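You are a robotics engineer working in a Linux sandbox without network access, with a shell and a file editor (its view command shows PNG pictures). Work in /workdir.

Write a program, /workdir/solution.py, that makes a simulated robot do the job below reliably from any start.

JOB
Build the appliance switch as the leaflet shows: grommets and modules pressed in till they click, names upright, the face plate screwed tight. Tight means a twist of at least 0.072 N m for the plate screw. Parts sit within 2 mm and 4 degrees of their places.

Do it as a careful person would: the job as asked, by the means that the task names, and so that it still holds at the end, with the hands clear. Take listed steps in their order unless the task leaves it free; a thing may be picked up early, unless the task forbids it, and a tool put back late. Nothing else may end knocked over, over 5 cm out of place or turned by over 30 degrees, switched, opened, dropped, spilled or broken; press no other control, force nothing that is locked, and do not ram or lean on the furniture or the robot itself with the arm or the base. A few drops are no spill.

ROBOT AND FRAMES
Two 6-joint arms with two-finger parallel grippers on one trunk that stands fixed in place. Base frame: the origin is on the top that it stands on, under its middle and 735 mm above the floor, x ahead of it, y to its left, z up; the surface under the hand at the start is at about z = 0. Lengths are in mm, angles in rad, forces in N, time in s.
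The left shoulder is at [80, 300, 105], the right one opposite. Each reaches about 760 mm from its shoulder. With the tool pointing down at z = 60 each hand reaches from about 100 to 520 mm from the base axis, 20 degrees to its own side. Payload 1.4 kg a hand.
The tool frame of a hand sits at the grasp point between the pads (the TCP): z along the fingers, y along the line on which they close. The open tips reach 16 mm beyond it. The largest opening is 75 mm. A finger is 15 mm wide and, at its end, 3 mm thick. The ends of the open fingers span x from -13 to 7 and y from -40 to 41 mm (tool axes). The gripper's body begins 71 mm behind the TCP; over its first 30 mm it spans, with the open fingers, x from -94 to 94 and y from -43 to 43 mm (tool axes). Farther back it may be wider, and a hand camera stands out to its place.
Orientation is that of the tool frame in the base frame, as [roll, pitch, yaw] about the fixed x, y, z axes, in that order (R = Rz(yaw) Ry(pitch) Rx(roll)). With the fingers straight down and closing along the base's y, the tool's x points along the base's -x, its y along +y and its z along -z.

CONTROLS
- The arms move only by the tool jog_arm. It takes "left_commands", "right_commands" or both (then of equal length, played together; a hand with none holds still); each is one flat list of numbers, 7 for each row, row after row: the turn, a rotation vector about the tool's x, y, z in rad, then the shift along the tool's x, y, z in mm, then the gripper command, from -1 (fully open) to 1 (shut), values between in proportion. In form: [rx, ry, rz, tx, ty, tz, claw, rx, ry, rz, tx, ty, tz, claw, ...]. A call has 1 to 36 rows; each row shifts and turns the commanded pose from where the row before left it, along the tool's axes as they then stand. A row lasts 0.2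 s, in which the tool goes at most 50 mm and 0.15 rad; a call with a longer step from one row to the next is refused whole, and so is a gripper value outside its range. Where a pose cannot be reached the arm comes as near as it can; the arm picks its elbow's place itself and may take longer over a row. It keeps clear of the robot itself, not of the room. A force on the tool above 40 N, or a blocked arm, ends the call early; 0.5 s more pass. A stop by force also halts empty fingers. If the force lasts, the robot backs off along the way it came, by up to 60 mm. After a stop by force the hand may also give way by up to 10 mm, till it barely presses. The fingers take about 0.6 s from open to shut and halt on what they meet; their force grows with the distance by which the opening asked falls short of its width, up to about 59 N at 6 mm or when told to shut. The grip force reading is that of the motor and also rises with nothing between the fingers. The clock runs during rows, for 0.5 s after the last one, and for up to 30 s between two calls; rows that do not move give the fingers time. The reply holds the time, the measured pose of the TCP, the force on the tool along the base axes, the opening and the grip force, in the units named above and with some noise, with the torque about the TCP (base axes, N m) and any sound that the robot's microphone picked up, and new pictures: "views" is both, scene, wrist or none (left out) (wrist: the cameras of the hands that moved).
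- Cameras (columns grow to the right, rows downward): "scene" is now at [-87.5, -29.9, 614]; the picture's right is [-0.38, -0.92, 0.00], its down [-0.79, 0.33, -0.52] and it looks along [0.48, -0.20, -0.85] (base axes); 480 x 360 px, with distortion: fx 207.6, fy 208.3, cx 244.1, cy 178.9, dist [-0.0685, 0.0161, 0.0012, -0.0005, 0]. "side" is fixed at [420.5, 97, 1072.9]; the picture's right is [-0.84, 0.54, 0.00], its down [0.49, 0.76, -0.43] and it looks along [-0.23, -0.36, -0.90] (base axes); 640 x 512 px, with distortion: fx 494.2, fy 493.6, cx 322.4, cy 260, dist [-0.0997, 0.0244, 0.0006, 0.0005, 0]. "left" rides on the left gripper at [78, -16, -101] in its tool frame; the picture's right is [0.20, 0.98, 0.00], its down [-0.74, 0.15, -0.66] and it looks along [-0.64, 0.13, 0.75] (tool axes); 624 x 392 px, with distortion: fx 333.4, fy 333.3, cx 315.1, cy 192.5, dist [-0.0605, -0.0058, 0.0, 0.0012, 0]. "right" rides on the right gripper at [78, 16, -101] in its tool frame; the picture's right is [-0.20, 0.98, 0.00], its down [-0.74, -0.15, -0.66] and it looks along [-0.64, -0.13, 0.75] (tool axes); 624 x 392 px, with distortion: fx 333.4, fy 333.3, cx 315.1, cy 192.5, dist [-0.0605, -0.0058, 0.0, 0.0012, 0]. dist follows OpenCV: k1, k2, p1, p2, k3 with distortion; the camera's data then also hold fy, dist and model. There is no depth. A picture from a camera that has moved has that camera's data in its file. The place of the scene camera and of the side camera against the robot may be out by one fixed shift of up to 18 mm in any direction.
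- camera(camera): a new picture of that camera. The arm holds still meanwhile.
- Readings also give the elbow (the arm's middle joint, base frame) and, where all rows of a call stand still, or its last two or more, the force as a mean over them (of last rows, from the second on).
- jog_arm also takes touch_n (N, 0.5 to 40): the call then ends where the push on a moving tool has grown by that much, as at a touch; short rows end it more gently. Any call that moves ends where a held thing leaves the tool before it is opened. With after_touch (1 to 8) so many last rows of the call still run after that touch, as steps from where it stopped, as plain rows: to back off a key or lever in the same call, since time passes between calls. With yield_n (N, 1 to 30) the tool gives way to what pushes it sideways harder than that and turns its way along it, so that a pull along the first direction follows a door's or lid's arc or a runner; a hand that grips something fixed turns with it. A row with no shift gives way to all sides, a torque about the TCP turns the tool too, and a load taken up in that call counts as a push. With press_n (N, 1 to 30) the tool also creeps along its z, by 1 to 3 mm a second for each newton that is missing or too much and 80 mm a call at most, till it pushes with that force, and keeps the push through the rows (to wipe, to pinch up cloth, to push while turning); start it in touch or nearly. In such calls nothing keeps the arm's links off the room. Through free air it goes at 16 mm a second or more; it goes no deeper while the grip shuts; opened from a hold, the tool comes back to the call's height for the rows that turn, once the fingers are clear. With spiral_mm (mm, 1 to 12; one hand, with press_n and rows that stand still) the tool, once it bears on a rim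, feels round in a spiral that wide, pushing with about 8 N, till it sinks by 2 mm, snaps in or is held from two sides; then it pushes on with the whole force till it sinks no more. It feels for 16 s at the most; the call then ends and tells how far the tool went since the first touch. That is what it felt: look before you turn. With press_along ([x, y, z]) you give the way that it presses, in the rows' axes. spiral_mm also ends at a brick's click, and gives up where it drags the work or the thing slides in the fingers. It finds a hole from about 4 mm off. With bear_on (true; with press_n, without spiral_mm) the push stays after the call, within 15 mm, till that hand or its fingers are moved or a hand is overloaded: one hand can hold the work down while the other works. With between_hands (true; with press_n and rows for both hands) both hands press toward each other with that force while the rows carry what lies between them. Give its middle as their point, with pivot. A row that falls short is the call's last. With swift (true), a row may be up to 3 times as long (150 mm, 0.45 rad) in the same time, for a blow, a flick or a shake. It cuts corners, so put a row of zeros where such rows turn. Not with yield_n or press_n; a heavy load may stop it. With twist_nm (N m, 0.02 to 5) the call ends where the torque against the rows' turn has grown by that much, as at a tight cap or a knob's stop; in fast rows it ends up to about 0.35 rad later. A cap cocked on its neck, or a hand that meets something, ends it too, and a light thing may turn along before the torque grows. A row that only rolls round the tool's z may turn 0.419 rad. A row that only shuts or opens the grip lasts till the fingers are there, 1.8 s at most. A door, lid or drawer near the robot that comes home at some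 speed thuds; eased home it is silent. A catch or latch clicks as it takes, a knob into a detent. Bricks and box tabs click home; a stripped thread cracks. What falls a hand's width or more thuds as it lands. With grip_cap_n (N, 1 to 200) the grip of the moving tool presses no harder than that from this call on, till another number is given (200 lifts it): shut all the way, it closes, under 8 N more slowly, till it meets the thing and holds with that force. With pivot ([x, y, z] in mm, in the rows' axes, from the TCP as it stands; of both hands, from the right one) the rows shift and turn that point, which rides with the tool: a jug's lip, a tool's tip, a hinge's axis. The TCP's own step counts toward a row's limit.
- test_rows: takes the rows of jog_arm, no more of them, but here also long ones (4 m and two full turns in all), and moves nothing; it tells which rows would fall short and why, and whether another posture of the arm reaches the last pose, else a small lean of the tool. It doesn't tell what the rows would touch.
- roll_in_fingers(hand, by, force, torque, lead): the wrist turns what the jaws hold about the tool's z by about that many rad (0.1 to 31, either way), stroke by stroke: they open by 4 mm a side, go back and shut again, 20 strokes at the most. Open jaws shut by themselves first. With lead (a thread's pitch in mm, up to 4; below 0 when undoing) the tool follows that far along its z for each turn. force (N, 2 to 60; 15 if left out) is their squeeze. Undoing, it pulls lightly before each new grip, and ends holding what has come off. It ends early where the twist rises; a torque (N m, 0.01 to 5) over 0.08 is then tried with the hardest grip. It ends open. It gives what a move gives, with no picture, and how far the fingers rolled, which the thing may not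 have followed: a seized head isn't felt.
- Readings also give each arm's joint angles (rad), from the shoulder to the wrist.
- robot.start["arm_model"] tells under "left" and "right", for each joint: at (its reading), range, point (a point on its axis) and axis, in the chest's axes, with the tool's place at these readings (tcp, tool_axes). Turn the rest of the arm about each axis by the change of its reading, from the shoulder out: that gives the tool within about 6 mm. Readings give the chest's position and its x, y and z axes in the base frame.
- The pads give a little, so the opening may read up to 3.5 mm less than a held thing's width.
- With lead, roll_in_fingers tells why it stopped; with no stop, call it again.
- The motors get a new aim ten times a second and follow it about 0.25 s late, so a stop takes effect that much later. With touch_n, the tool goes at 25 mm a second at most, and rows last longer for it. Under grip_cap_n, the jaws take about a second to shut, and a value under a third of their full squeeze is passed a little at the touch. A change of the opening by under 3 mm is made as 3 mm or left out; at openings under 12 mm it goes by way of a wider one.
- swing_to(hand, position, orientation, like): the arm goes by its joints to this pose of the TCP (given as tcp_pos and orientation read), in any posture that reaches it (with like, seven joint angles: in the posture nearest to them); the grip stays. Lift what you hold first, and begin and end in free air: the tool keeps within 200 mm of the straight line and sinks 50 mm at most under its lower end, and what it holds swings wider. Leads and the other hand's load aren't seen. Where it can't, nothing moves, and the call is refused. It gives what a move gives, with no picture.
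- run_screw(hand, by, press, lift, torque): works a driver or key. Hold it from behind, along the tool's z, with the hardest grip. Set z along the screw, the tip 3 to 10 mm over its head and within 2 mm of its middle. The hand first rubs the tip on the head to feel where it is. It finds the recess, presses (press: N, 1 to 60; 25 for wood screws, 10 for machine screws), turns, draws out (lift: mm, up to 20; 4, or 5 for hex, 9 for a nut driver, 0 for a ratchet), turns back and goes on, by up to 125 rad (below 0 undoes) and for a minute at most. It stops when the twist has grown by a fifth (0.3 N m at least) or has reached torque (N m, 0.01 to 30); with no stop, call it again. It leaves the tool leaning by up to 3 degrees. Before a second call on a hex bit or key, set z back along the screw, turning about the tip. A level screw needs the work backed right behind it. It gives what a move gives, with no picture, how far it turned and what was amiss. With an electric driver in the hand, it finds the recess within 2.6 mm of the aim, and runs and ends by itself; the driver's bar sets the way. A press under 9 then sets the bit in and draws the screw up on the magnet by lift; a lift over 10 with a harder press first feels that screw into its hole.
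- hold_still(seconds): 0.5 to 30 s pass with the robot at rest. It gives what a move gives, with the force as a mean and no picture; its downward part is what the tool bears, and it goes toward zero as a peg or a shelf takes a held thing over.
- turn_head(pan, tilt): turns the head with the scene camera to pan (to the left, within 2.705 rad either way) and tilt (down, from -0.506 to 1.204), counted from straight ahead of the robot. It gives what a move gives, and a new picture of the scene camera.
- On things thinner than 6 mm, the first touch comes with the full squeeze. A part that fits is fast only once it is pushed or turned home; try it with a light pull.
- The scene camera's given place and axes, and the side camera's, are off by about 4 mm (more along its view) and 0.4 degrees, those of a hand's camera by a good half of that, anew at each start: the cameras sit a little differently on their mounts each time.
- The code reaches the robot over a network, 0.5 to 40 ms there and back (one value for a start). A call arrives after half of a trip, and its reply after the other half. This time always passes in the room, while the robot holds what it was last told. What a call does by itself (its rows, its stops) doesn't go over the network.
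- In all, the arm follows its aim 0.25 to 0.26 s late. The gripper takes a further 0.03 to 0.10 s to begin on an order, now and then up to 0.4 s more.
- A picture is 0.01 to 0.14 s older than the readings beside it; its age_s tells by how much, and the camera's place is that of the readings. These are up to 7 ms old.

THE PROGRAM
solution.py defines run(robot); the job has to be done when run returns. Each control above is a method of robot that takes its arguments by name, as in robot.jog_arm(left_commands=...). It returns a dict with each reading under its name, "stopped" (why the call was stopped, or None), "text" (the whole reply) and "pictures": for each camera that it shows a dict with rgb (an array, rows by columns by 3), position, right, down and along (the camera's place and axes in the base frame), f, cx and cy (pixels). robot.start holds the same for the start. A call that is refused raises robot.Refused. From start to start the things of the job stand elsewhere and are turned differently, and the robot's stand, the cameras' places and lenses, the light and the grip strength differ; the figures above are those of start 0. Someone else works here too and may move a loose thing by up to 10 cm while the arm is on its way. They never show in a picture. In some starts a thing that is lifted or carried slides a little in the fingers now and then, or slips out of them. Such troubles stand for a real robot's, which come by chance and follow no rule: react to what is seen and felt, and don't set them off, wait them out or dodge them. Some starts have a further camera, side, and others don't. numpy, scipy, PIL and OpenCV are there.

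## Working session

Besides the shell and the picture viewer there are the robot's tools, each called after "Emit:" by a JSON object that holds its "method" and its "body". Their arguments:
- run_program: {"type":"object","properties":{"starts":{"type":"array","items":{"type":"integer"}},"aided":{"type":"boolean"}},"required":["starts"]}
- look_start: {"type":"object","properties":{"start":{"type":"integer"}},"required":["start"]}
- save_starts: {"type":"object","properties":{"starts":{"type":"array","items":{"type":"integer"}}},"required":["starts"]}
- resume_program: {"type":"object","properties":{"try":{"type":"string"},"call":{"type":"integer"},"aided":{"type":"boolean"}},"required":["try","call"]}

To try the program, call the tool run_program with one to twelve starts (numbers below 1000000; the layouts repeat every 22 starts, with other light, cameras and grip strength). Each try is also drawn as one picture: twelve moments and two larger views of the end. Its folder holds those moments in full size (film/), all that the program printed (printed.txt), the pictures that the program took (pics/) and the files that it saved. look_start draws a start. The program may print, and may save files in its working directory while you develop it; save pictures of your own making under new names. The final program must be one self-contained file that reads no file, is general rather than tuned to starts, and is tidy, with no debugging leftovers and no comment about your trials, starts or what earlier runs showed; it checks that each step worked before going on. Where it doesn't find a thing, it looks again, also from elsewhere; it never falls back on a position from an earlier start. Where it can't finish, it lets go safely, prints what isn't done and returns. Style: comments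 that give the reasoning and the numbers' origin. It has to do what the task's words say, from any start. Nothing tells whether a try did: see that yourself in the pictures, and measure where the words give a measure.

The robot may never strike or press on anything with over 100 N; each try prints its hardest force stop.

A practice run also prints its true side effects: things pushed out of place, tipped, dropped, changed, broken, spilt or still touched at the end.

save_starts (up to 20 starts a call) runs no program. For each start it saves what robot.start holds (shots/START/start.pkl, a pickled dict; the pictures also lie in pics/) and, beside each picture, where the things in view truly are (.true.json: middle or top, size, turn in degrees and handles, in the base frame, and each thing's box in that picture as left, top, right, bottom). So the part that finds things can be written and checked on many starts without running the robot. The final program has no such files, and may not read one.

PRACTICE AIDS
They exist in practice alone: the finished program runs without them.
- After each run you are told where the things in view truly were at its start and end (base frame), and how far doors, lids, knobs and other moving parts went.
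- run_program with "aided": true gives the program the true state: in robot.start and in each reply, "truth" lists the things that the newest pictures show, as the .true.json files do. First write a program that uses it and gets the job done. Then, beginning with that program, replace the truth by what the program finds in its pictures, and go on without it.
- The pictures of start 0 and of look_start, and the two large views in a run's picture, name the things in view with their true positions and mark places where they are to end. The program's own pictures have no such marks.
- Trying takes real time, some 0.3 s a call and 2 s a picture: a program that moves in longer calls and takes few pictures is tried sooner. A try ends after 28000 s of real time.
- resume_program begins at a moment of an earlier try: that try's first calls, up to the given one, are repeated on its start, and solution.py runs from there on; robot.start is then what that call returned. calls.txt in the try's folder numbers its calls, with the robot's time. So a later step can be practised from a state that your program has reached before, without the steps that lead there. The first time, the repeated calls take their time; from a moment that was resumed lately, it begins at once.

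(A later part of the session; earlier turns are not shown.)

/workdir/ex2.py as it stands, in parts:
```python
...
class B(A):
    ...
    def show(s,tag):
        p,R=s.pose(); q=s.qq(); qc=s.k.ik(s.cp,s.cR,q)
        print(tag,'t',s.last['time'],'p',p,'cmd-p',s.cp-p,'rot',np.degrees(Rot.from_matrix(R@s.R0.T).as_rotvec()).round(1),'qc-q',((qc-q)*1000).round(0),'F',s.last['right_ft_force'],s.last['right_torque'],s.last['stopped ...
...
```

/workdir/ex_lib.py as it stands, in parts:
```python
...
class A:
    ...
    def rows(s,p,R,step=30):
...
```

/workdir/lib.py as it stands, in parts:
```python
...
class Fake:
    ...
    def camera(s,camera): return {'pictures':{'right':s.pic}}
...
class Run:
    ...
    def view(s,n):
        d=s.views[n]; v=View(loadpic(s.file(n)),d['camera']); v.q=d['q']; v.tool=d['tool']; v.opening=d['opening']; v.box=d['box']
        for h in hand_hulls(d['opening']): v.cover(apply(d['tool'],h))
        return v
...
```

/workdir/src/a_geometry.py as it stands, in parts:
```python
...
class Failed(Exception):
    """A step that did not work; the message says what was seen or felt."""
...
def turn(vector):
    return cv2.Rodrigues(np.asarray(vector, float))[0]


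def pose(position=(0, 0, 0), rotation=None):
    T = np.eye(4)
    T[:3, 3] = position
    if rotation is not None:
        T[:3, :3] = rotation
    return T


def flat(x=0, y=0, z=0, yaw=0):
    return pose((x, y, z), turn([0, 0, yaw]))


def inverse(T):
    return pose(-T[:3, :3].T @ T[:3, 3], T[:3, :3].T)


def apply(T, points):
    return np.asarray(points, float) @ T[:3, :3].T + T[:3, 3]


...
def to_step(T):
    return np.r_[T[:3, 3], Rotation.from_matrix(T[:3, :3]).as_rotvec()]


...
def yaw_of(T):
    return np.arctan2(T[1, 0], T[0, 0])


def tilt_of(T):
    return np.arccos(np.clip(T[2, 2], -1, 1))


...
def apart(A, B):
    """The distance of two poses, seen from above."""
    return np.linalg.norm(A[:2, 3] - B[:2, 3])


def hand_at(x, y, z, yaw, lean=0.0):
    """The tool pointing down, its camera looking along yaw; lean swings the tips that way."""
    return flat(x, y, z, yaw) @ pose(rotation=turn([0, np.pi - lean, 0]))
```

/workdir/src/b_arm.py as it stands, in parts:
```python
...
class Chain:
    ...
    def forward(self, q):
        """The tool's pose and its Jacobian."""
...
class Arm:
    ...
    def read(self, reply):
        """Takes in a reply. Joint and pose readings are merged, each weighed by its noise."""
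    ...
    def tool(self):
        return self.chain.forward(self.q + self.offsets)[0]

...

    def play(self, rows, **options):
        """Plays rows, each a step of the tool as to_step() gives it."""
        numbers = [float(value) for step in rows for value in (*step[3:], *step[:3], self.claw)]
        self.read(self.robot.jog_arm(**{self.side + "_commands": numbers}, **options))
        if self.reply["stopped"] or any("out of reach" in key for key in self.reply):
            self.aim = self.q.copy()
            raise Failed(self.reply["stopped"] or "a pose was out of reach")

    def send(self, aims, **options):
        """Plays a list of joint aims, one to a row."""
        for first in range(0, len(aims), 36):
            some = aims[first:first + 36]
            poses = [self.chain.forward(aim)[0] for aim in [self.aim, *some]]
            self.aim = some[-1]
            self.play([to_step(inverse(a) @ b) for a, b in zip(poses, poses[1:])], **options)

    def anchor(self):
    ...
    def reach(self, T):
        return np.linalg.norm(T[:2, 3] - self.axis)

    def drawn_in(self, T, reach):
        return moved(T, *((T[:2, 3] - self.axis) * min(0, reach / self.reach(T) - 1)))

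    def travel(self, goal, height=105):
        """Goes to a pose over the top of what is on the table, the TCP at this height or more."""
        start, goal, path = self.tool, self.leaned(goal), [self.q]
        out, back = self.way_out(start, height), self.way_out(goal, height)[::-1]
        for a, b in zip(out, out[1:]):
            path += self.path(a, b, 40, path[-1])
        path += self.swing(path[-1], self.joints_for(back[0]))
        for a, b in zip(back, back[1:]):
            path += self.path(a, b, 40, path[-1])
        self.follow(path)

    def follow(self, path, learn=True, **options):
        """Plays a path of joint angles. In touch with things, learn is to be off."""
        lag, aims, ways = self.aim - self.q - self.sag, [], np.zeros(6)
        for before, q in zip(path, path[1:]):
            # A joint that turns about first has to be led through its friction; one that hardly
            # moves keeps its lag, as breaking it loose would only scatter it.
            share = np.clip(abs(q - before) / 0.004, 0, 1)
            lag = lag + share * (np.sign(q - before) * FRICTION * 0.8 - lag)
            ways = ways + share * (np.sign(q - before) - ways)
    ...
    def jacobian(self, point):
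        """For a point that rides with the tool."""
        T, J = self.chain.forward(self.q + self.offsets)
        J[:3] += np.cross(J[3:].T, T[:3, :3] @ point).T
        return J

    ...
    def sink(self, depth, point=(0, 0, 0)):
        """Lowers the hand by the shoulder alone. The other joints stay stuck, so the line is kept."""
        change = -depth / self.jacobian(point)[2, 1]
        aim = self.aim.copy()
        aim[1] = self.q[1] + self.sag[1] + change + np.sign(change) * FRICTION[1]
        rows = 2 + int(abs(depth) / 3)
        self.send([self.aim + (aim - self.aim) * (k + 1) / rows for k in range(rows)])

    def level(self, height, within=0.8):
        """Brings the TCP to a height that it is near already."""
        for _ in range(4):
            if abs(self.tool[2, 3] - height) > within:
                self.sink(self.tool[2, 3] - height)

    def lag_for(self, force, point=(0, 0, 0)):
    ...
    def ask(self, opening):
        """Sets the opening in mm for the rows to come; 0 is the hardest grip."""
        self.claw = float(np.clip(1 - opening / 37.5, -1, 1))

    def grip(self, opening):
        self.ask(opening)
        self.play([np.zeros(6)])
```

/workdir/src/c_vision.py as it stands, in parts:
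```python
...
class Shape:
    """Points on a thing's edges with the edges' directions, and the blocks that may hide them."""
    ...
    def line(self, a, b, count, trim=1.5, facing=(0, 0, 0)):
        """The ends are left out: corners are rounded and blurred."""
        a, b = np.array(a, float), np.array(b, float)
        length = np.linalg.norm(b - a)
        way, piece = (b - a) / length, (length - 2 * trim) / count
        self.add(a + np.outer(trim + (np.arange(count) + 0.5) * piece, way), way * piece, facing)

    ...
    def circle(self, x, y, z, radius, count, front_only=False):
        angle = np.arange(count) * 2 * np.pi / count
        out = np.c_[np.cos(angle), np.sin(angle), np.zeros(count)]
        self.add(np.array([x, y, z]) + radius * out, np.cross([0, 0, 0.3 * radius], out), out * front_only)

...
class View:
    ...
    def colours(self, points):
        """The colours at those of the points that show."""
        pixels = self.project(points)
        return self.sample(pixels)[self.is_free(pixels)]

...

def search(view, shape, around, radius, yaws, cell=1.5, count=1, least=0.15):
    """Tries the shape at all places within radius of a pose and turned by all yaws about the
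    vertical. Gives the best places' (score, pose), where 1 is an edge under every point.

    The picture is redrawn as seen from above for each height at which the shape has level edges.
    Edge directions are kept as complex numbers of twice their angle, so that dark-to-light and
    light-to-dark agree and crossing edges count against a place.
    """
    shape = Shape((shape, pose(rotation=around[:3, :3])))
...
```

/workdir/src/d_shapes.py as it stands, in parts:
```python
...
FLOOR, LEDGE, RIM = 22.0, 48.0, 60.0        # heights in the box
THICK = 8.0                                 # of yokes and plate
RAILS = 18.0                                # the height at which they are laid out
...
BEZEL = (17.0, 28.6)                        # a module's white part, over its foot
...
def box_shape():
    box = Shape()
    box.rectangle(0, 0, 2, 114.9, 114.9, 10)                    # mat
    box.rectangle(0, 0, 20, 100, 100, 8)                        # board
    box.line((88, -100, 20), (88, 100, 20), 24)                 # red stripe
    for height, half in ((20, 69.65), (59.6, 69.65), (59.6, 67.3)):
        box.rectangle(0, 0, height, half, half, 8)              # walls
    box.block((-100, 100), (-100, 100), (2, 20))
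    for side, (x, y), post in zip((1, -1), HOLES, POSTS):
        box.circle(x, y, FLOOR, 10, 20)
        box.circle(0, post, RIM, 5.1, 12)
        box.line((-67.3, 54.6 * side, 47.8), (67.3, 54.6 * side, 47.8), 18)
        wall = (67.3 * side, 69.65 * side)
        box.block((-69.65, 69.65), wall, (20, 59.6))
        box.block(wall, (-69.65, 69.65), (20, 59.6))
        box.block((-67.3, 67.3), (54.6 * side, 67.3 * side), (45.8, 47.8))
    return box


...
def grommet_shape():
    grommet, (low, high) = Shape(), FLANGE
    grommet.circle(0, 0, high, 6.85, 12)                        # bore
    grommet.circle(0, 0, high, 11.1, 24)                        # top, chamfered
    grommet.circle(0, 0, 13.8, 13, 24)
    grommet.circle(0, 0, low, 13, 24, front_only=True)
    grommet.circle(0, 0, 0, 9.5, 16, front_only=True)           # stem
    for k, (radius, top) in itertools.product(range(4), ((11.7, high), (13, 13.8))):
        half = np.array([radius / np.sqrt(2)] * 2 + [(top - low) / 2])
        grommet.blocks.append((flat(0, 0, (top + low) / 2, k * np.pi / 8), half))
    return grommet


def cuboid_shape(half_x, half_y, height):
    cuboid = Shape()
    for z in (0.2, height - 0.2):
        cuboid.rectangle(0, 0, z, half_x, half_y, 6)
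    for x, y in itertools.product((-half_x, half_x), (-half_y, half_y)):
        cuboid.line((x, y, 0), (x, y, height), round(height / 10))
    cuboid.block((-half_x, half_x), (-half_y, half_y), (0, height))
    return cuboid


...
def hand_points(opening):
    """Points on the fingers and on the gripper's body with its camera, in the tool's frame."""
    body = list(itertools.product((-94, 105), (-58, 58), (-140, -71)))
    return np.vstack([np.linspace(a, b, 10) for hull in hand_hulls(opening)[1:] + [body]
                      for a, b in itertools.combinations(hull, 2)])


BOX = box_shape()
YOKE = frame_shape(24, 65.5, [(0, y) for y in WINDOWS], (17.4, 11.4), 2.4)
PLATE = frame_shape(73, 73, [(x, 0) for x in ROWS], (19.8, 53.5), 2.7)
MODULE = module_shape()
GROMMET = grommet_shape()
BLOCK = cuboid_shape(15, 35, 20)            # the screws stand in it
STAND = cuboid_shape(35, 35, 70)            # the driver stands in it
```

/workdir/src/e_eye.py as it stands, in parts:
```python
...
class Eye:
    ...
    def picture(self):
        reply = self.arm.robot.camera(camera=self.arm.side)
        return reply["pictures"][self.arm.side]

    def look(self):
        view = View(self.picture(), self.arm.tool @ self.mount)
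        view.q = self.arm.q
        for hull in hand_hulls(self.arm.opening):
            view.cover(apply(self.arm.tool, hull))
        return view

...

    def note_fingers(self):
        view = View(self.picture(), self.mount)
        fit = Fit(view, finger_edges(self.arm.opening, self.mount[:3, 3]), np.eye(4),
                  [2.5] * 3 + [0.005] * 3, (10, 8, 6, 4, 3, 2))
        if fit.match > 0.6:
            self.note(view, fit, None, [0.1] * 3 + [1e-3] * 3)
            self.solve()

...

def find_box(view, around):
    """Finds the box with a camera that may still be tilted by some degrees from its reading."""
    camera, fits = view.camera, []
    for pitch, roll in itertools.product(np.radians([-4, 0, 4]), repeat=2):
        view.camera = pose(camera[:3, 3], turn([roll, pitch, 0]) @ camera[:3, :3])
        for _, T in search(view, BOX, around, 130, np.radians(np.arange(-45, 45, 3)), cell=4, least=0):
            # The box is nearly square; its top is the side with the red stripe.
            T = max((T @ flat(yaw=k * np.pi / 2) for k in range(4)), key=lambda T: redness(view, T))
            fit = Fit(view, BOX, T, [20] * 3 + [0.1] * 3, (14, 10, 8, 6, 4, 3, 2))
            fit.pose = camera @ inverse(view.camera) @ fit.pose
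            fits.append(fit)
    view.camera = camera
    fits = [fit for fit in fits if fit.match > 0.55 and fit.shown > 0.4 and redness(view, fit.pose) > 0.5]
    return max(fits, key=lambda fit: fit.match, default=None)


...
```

View /workdir/runs/013_start0/film.png

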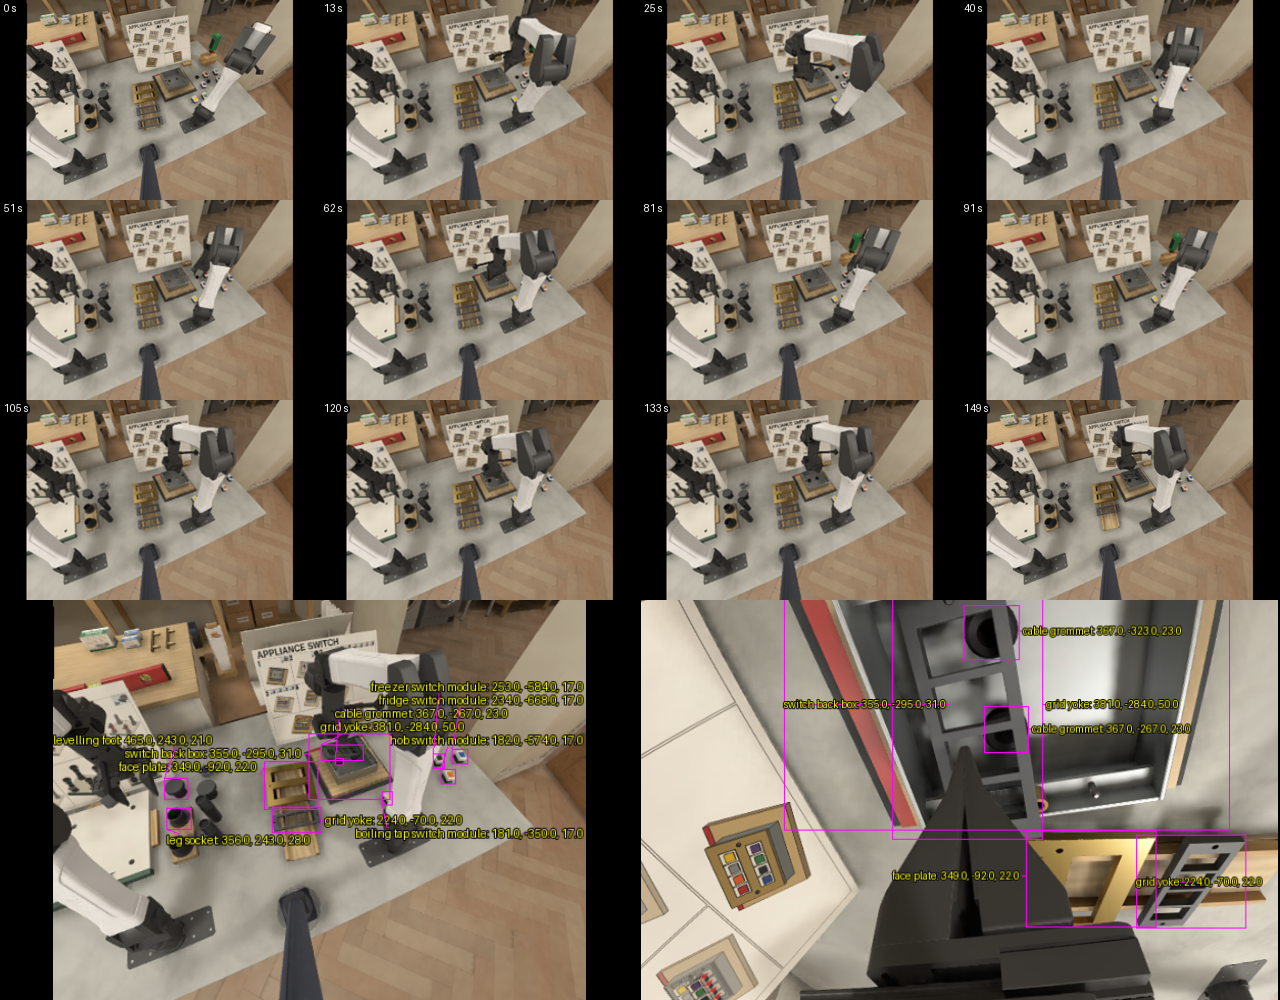

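```bash
cd /workdir; cp -r src src_024; python3 - <<'E'
import re
def sub(fn,a,b,n=1):
    s=open(fn).read(); assert s.count(a)>=1,(fn,a); open(fn,'w').write(s.replace(a,b) if n==0 else s.replace(a,b,n))
f='src/b_arm.py'
sub(f,'''    def play(self, rows, **options):
        """Plays rows, each a step of the tool as to_step() gives it."""
        numbers = [float(value) for step in rows for value in (*step[3:], *step[:3], self.claw)]
        self.read(self.robot.jog_arm(**{self.side + "_commands": numbers}, **options))
        if self.reply["stopped"] or any("out of reach" in key for key in self.reply):
            self.aim = self.q.copy()
            raise Failed(self.reply["stopped"] or "a pose was out of reach")

    def send(self, aims, **options):
        """Plays a list of joint aims, one to a row."""
        for first in range(0, len(aims), 36):
            some = aims[first:first + 36]
            poses = [self.chain.forward(aim)[0] for aim in [self.aim, *some]]
            self.aim = some[-1]
            self.play([to_step(inverse(a) @ b) for a, b in zip(poses, poses[1:])], **options)
''','''    def rows(self, aims):
        """The rows that lead through these joint aims, as the argument of jog_arm."""
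        poses = [self.chain.forward(aim)[0] for aim in [self.aim, *aims]]
        steps = [to_step(inverse(a) @ b).round(7) for a, b in zip(poses, poses[1:])]
        return {self.side + "_commands": [float(value) for step in steps
                                          for value in (*step[3:], *step[:3], self.claw)]}

    def send(self, aims, **options):
        """Plays a list of joint aims, one to a row."""
        for first in range(0, len(aims), 36):
            some = aims[first:first + 36]
            self.read(self.robot.jog_arm(**self.rows(some), **options))
            if self.reply["stopped"] or any("out of reach" in key for key in self.reply):
                self.aim = self.q.copy()
                raise Failed(self.reply["stopped"] or "a pose was out of reach")
            self.aim = some[-1]
''')
sub(f,'''    def travel(self, goal, height=105):
        """Goes to a pose over the top of what is on the table, the TCP at this height or more."""
''','''    def route(self, goal, height=105):
        """The way to a pose over the top of what is on the table, the TCP at this height or more."""
''')
sub(f,'''            path += self.path(a, b, 40, path[-1])
        self.follow(path)
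''','''            path += self.path(a, b, 40, path[-1])
        return path

    def travel(self, goal, height=105):
        self.follow(self.route(goal, height))

    def keeps_off_itself(self, goal):
        """Asks the robot whether it can go there. It only ever minds poses near the arm's foot."""
        if self.reach(goal) > 200:
            return True
        path = self.route(self.drawn_in(goal, self.reach(goal) - 4))
        aims = [path[k] + self.sag for k in np.linspace(0, len(path) - 1, 12).astype(int)]
        return "fall short" not in self.robot.test_rows(**self.rows(aims))["text"]
''')
sub(f,'''        for _ in range(4):
            if abs(self.tool[2, 3] - height) > within:
                self.sink(self.tool[2, 3] - height)
''','''        for _ in range(5):
            if abs(self.tool[2, 3] - height) < within:
                break
            self.sink(self.tool[2, 3] - height)
            self.sag[1] += 0.7 * np.clip(height - self.tool[2, 3], -2, 2) / self.jacobian((0, 0, 0))[2, 1]
''')
sub(f,'''        self.play([np.zeros(6)])''','''        self.send([self.aim])''')
f='src/d_shapes.py'
sub(f,'''    box.block((-100, 100), (-100, 100), (2, 20))
''','''    box.block((-100, 100), (-100, 100), (2, 20))
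    box.block((-67.3, 67.3), (-67.3, 67.3), (20, FLOOR))
''')
sub(f,'high, 6.85, 12)  ','high, 6.8, 12)   ')
sub(f,'high, 11.1, 24)  ','high, 11.02, 24) ')
sub(f,'13.8, 13, 24)','13.8, 12.91, 24)')
sub(f,'low, 13, 24,','low, 12.91, 24,')
sub(f,'0, 9.5, 16, front_only=True)  ','0, 9.43, 16, front_only=True) ')
sub(f,'((11.7, high), (13, 13.8))','((11.6, high), (12.9, 13.8))')
sub(f,'''def cuboid_shape(''','''def screw_shape():
    """The shank, as it shows to a camera that looks along its y. The fingers hide the head."""
    screw = Shape()
    for side in (-1, 1):
        screw.line((2.05 * side, 0, 0), (2.05 * side, 0, 13), 6, 0.5)
    screw.circle(0, 0, 0, 2.05, 8, front_only=True)
    screw.circle(0, 0, 16, 4.5, 12, front_only=True)
    screw.block((-1.5, 1.5), (-1.5, 1.5), (0, 16))
    return screw


def cuboid_shape(''')
sub(f,'''BLOCK = cuboid''','''SCREW = screw_shape()
BLOCK = cuboid''')
sub(f,'STAND = cuboid_shape(35, 35, 70)  ','STAND = cuboid_shape(35, 52.5, 70)')
f='src/e_eye.py'
sub(f,'''        reply = self.arm.robot.camera(camera=self.arm.side)
''','''        reply = self.arm.robot.camera(camera=self.arm.side)
        self.arm.heard += str(reply.get("heard", ""))
''')
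sub(f,'''    def note_fingers(self):''','''    def find_box_again(self, shape):
        """For a box that has been moved, with all that is in it by now."""
        for place in ((-110, 0, 135, 0), (-40, -60, 135, -1.4), (-40, 60, 135, 1.4)):
            self.arm.travel(self.arm.drawn_in(self.box @ hand_at(*place), self.arm.ring), 130)
            fit = find_box(self.look(), self.box, shape)
            if fit:
                self.box = flat(*fit.pose[:2, 3], 0, yaw_of(fit.pose))
                return
        raise Failed("the box is not to be found")

    def note_fingers(self):''')
sub(f,'def find_box(view, around):','def find_box(view, around, shape=BOX):')
sub(f,'search(view, BOX, around,','search(view, shape, around,')
sub(f,'fit = Fit(view, BOX, T, [20]','fit = Fit(view, shape, T, [20]')
E
cat > src/f_table.py <<'E'


# ---------------------------------------------------------------------------------------------
# What lies where
# ---------------------------------------------------------------------------------------------

ROUND = 12          # the turns of a round thing: it is gripped from one of so many sides
SURE = 0.74         # true fits have over 0.78 of their points on edges, false ones up to 0.72
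LEAFLET = 155       # how far behind the box's middle the leaflet stands, at the least
OTHER_JOB = 400     # how far to its left the things of another job begin


class Kind:
    """A kind of loose thing.

    turns tells in how many ways about z it looks alike, lies at which heights it may lie. A part
    is gripped across its x, where it is width wide, with the fingertips tips over its underside.
    """

    def __init__(self, name, shape, size, turns, lies=(0.0,), width=None, tips=None, clicks=False):
        self.name, self.shape, self.size, self.turns, self.lies = name, shape, np.array(size), turns, lies
        self.width, self.tips, self.clicks = width, tips, clicks
        # Places and turns are searched in steps that move the outline by about a cell.
        radius = np.hypot(*self.size[:2]) / 2
        self.cell = 1.5 if radius < 20 else 2.0 if radius < 50 else 3.0
        self.yaws = np.arange(0, 2 * np.pi / turns, 2.2 * self.cell / radius) if turns < ROUND else [0.0]

    def fit(self, view, T, height=1.5, front=None):
        """Fits the shape, taking it to lie about as it does at T, within so much in height."""
        tilt = 0.01 if tilt_of(T) < 0.04 else 0.04
        return Fit(view, self.shape, T, [4, 4, height, tilt, tilt, 0.15 if self.turns < ROUND else 0.01],
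                   (6, 4, 3, 2), front)


GROMMETS = Kind("grommet", GROMMET, (26, 26, 16), ROUND, width=26, tips=9.0, clicks=True)
YOKES = Kind("yoke", YOKE, (48, 131, THICK), 2, (RAILS, 0.0), width=48, tips=-3.5)
MODULES = Kind("module", MODULE, (38.1, 24.6, 33.5), 1, width=38.1, tips=22.0, clicks=True)
PLATES = Kind("face plate", PLATE, (146, 146, THICK), 2, (RAILS, 0.0), width=24.4, tips=-1.5)
SCREWS = Kind("screw", SCREW, (9, 9, 20), ROUND, width=9, tips=13.5)
BLOCKS = Kind("screw block", BLOCK, (30, 70, 20), 2)
STANDS = Kind("driver's stand", STAND, (70, 105, 70), 2)
SMALL, FLAT, WOODEN = (GROMMETS, MODULES), (YOKES, PLATES), (BLOCKS, STANDS)

# The rockers' colours as shares of the bezel's white, in the leaflet's order.
COLOURS = {"oven": (0.74, 0.24, 0.22), "hob": (0.91, 0.5, 0.23), "hood": (0.58, 0.58, 0.59),
           "tap": (0.93, 0.78, 0.22), "fridge": (0.26, 0.37, 0.64), "freezer": (0.2, 0.2, 0.2),
           "dishes": (0.31, 0.54, 0.34), "wine": (0.42, 0.31, 0.54)}
FOREIGN = 0.25      # a colour that is more unlike them all is no rocker's

# Where the hand goes to look (x, y, z, yaw and lean in the box's frame). The first places show the
# driver's stand, the next all that is laid out to the right twice, clear of the fingers, and the
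# next the rack to the left.
STAND_VIEWS = ((-73, -192, 140, 0.45), (-138, -249, 140, -0.9, 0.2), (-99, -125, 140, 0.15, 0.2))
RIGHT_VIEWS = ((0, -160, 110, -1.5), (-20, -200, 140, -1.5), (-60, -240, 110, -0.3), (-80, -260, 110, -1.2),
               (-100, -260, 140, -1.8), (-220, -200, 110, 0), (-80, -100, 110, -1.8))
LEFT_VIEWS = ((-165, 170, 130, 1.57), (-80, 170, 130, 1.57), (-20, 160, 130, 1.3))
OTHER_VIEWS = ((0, -70, 130, -0.6), (-130, -130, 130, -0.9), (-200, -280, 130, -1.6), (-140, -20, 130, -1.7),
               (-140, 20, 130, 1.7), (0, 70, 130, 0.6), (-120, 250, 130, 1.0), (-220, 200, 130, 1.6))


def rocker_colour(view, T):
    """The rocker's colour as a share of the bezel's white, or None where they don't show.

    Gloss only ever lightens a colour, so the darker of the rocker's two faces is taken. The
    colour bleeds into the narrow bezel, so the whitest places on that are taken.
    """
    high = BEZEL[1]
    faces = [view.colours(apply(T, [(x + dx, y, high + z) for dx in (-1.5, 1.5) for y in (-5, 0, 5)]))
             for x, z in ((-9, 1.5), (1, 3))]
    bezel = view.colours(apply(T, [(x, y, high) for x in (-16.5, 17) for y in range(-9, 10, 3)]))
    if min(map(len, [*faces, bezel])) < 4:
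        return None
    white = bezel[np.argsort(bezel.min(1))[-3:]].mean(0)
    return min((np.median(face, 0) for face in faces), key=np.sum) / np.maximum(white, 0.02)


def unlike(colour, name):
    """How far a colour is from that of this module, with some gloss or shade on it."""
    true = np.array(COLOURS[name])
    gloss, shade = np.meshgrid(np.arange(-0.15, 0.7, 0.05), np.arange(0.55, 1.16, 0.05))
    seen = (true + gloss[..., None] * (1 - true)) * shade[..., None]
    return (np.linalg.norm(seen - colour, axis=2) + 0.2 * abs(gloss) + 0.2 * abs(shade - 1)).min()


class Thing:
    def __init__(self, kind, T):
        self.kind, self.pose = kind, T
        self.distance, self.match, self.colours = np.inf, 0.0, []

    def block(self):
        return self.pose @ pose((0, 0, self.kind.size[2] / 2)), self.kind.size / 2

    def note(self, view, fit):
        """Takes in a sighting; the nearest one gives the pose."""
        distance = np.linalg.norm(view.camera[:3, 3] - fit.pose[:3, 3])
        if distance < self.distance + 30:
            level = tilt_of(self.pose) < 0.04
            self.pose = flat(*fit.pose[:3, 3], yaw_of(fit.pose)) if level else fit.pose
            self.distance = distance
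        self.match = max(self.match, fit.match)
        colour = rocker_colour(view, fit.pose) if self.kind is MODULES else None
        if colour is not None:
            self.colours.append(colour)

    def unlike(self, name):
        """Over all sightings; one that is far off, as at a shadow's edge, does not decide."""
        return np.mean([min(unlike(colour, name), 0.3) for colour in self.colours] or [np.inf])


class Table:
    """The box with what is in it, and the loose things as the hand camera last saw them."""

    def __init__(self, eye):
        self.eye, self.arm, self.things = eye, eye.arm, []
        self.layout = None                          # where the box stood at first
        self.built = BOX                            # in the box's frame
        self.names = list(COLOURS)                  # of the modules that are not in yet

    def all(self, kind):
        return [thing for thing in self.things if thing.kind is kind]

    def forget(self, thing):
        self.things = [other for other in self.things if other is not thing]

    def work(self):
        """The box and what is in it, in the base frame."""
        return Shape((self.built, self.eye.box))

    def scan(self, view, kinds):
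        """Enters the things of these kinds that show in the near part of a view."""
        ahead = apply(view.camera, (0, -30, 250))
        for kind in kinds:
            radius, count = 250 if kind in WOODEN else 190, 10 if kind in SMALL else 3
            for height in kind.lies:
                for _, T in search(view, kind.shape, flat(*ahead[:2], height), radius, kind.yaws, kind.cell, count):
                    self.enter(view, kind, T)

    def may_lie(self, kind, T):
        """False in the box, in the leaflet's pictures, at the other job and out of reach."""
        x, y, _ = apply(inverse(self.layout), T[:3, 3])
        return (abs(apply(inverse(self.eye.box), T[:3, 3])[:2]).max() > 95 and y < OTHER_JOB
                and x < LEAFLET + (40 if y < -280 else 0) and self.arm.reach(T) < (600 if kind is STANDS else 540))

    def enter(self, view, kind, T):
        """Enters a thing if it does lie at about T."""
        fit = kind.fit(view, T)
        if kind is MODULES and fit.match > 0.5:
            # The outline is the same either way round, but the rocker is darker than the name.
            def merit(fit):
                colour = rocker_colour(view, fit.pose)
                return fit.match - (0.5 if colour is None else colour.min())
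            fit = max(fit, kind.fit(view, fit.pose @ flat(yaw=np.pi)), key=merit)
        # Plain blocks have few edges, which floor boards and furniture can mimic.
        if fit.match < SURE + 0.08 * (kind in WOODEN) or fit.shown < 0.6 or not self.may_lie(kind, fit.pose):
            return
        new = Thing(kind, T)
        new.note(view, fit)
        if kind is MODULES and min(map(new.unlike, COLOURS)) > FOREIGN:
            return
        for thing in self.things:
            distance = apart(thing.pose, fit.pose)
            if thing.kind is kind and distance < 12:
                return thing.note(view, fit)
            if distance < (kind.size[:2].min() + thing.kind.size[:2].min()) / 2 - 4:
                # Two things cannot be in one place: the better fit stays.
                if thing.match > fit.match + 0.03:
                    return
                self.forget(thing)
        self.things.append(new)

    def confirm(self, thing, view, radius):
        """Takes a thing's pose afresh from a close view. If it is gone, it is forgotten."""
        kind = thing.kind
        guesses = [thing.pose] + [T for _, T in search(view, kind.shape, thing.pose, radius, [0.0], kind.cell)]
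        # Far from the box the calibrated height may be out by a centimetre.
        fit = max((kind.fit(view, T, 4, self.work()) for T in guesses), key=lambda fit: fit.match)
        if fit.match < SURE - 0.06 or fit.shown < 0.25:
            self.forget(thing)
            self.scan(view, [kind])
            raise Failed(f"the {kind.name} is not where it was seen")
        thing.distance = np.inf
        thing.note(view, fit)

    def look_from(self, T):
        """Looks from a pose, or from nearer the arm's axis if the driver is or may be in the way."""
        arm = self.arm
        if not self.all(STANDS) or clearance(apply(T, hand_points(0)), self.obstacles()) < 15:
            T = arm.drawn_in(T, arm.ring)
        arm.ask(0)                                  # shut fingers hide least
        arm.travel(T)
        return self.eye.look()

    def scan_from(self, place, kinds):
        self.scan(self.look_from(self.layout @ hand_at(*place)), kinds)
        if self.all(STANDS):
            # The hand's corners lie 115 mm from the TCP, the driver's 30 mm from its middle.
            self.arm.ring = min(340, *(self.arm.reach(stand.pose) - 150 for stand in self.all(STANDS)))

    def survey(self):
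        self.layout = self.eye.box
        for place in STAND_VIEWS:
            if not self.all(STANDS):
                self.scan_from(place, WOODEN)
        for place in RIGHT_VIEWS:
            self.scan_from(place, SMALL + WOODEN)
        for place in LEFT_VIEWS:
            self.scan_from(place, FLAT)

    def choose(self, kind, name):
        """The thing to take, or None. Names are given out to all modules at once, by colour."""
        things = self.all(kind)
        if kind is MODULES and things:
            costs = np.array([[thing.unlike(other) for thing in things] for other in self.names])
            for row, column in zip(*optimize.linear_sum_assignment(np.minimum(costs, FOREIGN))):
                if self.names[row] == name and costs[row, column] < FOREIGN:
                    return things[column]
            return None
        best = max((thing.match for thing in things), default=0)
        return min((thing for thing in things if thing.match > best - 0.12), default=None,
                   key=lambda thing: apart(thing.pose, self.eye.box))

    def find(self, kind, name=None):
        """Gives a thing, looking for it from one place after another if it is not known."""
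        usual = LEFT_VIEWS if kind in FLAT else RIGHT_VIEWS
        others = [place for place in OTHER_VIEWS + RIGHT_VIEWS + LEFT_VIEWS if place not in usual]
        for place in (*usual, *others):
            # Grey is told from glossy black, or yellow from orange, only once both have been seen.
            doubtful = name and len(self.all(kind)) < len(self.names) and place in usual
            if self.choose(kind, name) and not doubtful:
                break
            self.scan_from(place, [kind])
        thing = self.choose(kind, name)
        if thing is None:
            raise Failed(f"no {kind.name} is to be found")
        return thing

    def obstacles(self, but=None):
        """Blocks that the hand has to keep off, besides the box."""
        blocks = [thing.block() for thing in self.things if thing is not but]
        blocks += [(stand.pose @ pose((0, 0, 150)), np.array([23, 23, 80])) for stand in self.all(STANDS)]
        # The leaflet stands behind box and screw block, and leans back by 25 degrees or more.
        foot = max([LEAFLET - 8] + [apply(inverse(self.layout), block.pose[:3, 3])[0] + 25
                                    for block in self.all(BLOCKS)])
        leaflet = self.layout @ pose((foot, 0, 0), turn([0, np.radians(25), 0])) @ pose((50, -20, 170))
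        return blocks + [(leaflet, np.array([50, 240, 170])), (pose((0, 0, -50)), np.array([2e3, 2e3, 50]))]


def clearance(points, blocks):
    """The least distance of the points from the blocks; below 0 where they are inside."""
    least = np.inf
    for B, half in blocks:
        beyond = abs(apply(inverse(B), points)) - half
        least = min(least, (np.linalg.norm(np.maximum(beyond, 0), axis=1) + np.minimum(beyond.max(1), 0)).min())
    return least
E
grep -h "heard" runs/024_start*/notes.txt | cut -c1-150 | head; grep -h "the module has another\|not where it was seen" runs/024_start*/notes.txt | cut -c1-100 | head -20
```

```text
[161 v51 252s]   !! pick from close by, the module has another colour
[592 v144 972s]   !! confirm the screw block is not where it was seen
[166 v51 271s]   !! pick from close by, the module has another colour
[200 v66 338s]   !! confirm the module is not where it was seen
[195 v54 327s]   !! confirm the module is not where it was seen
```

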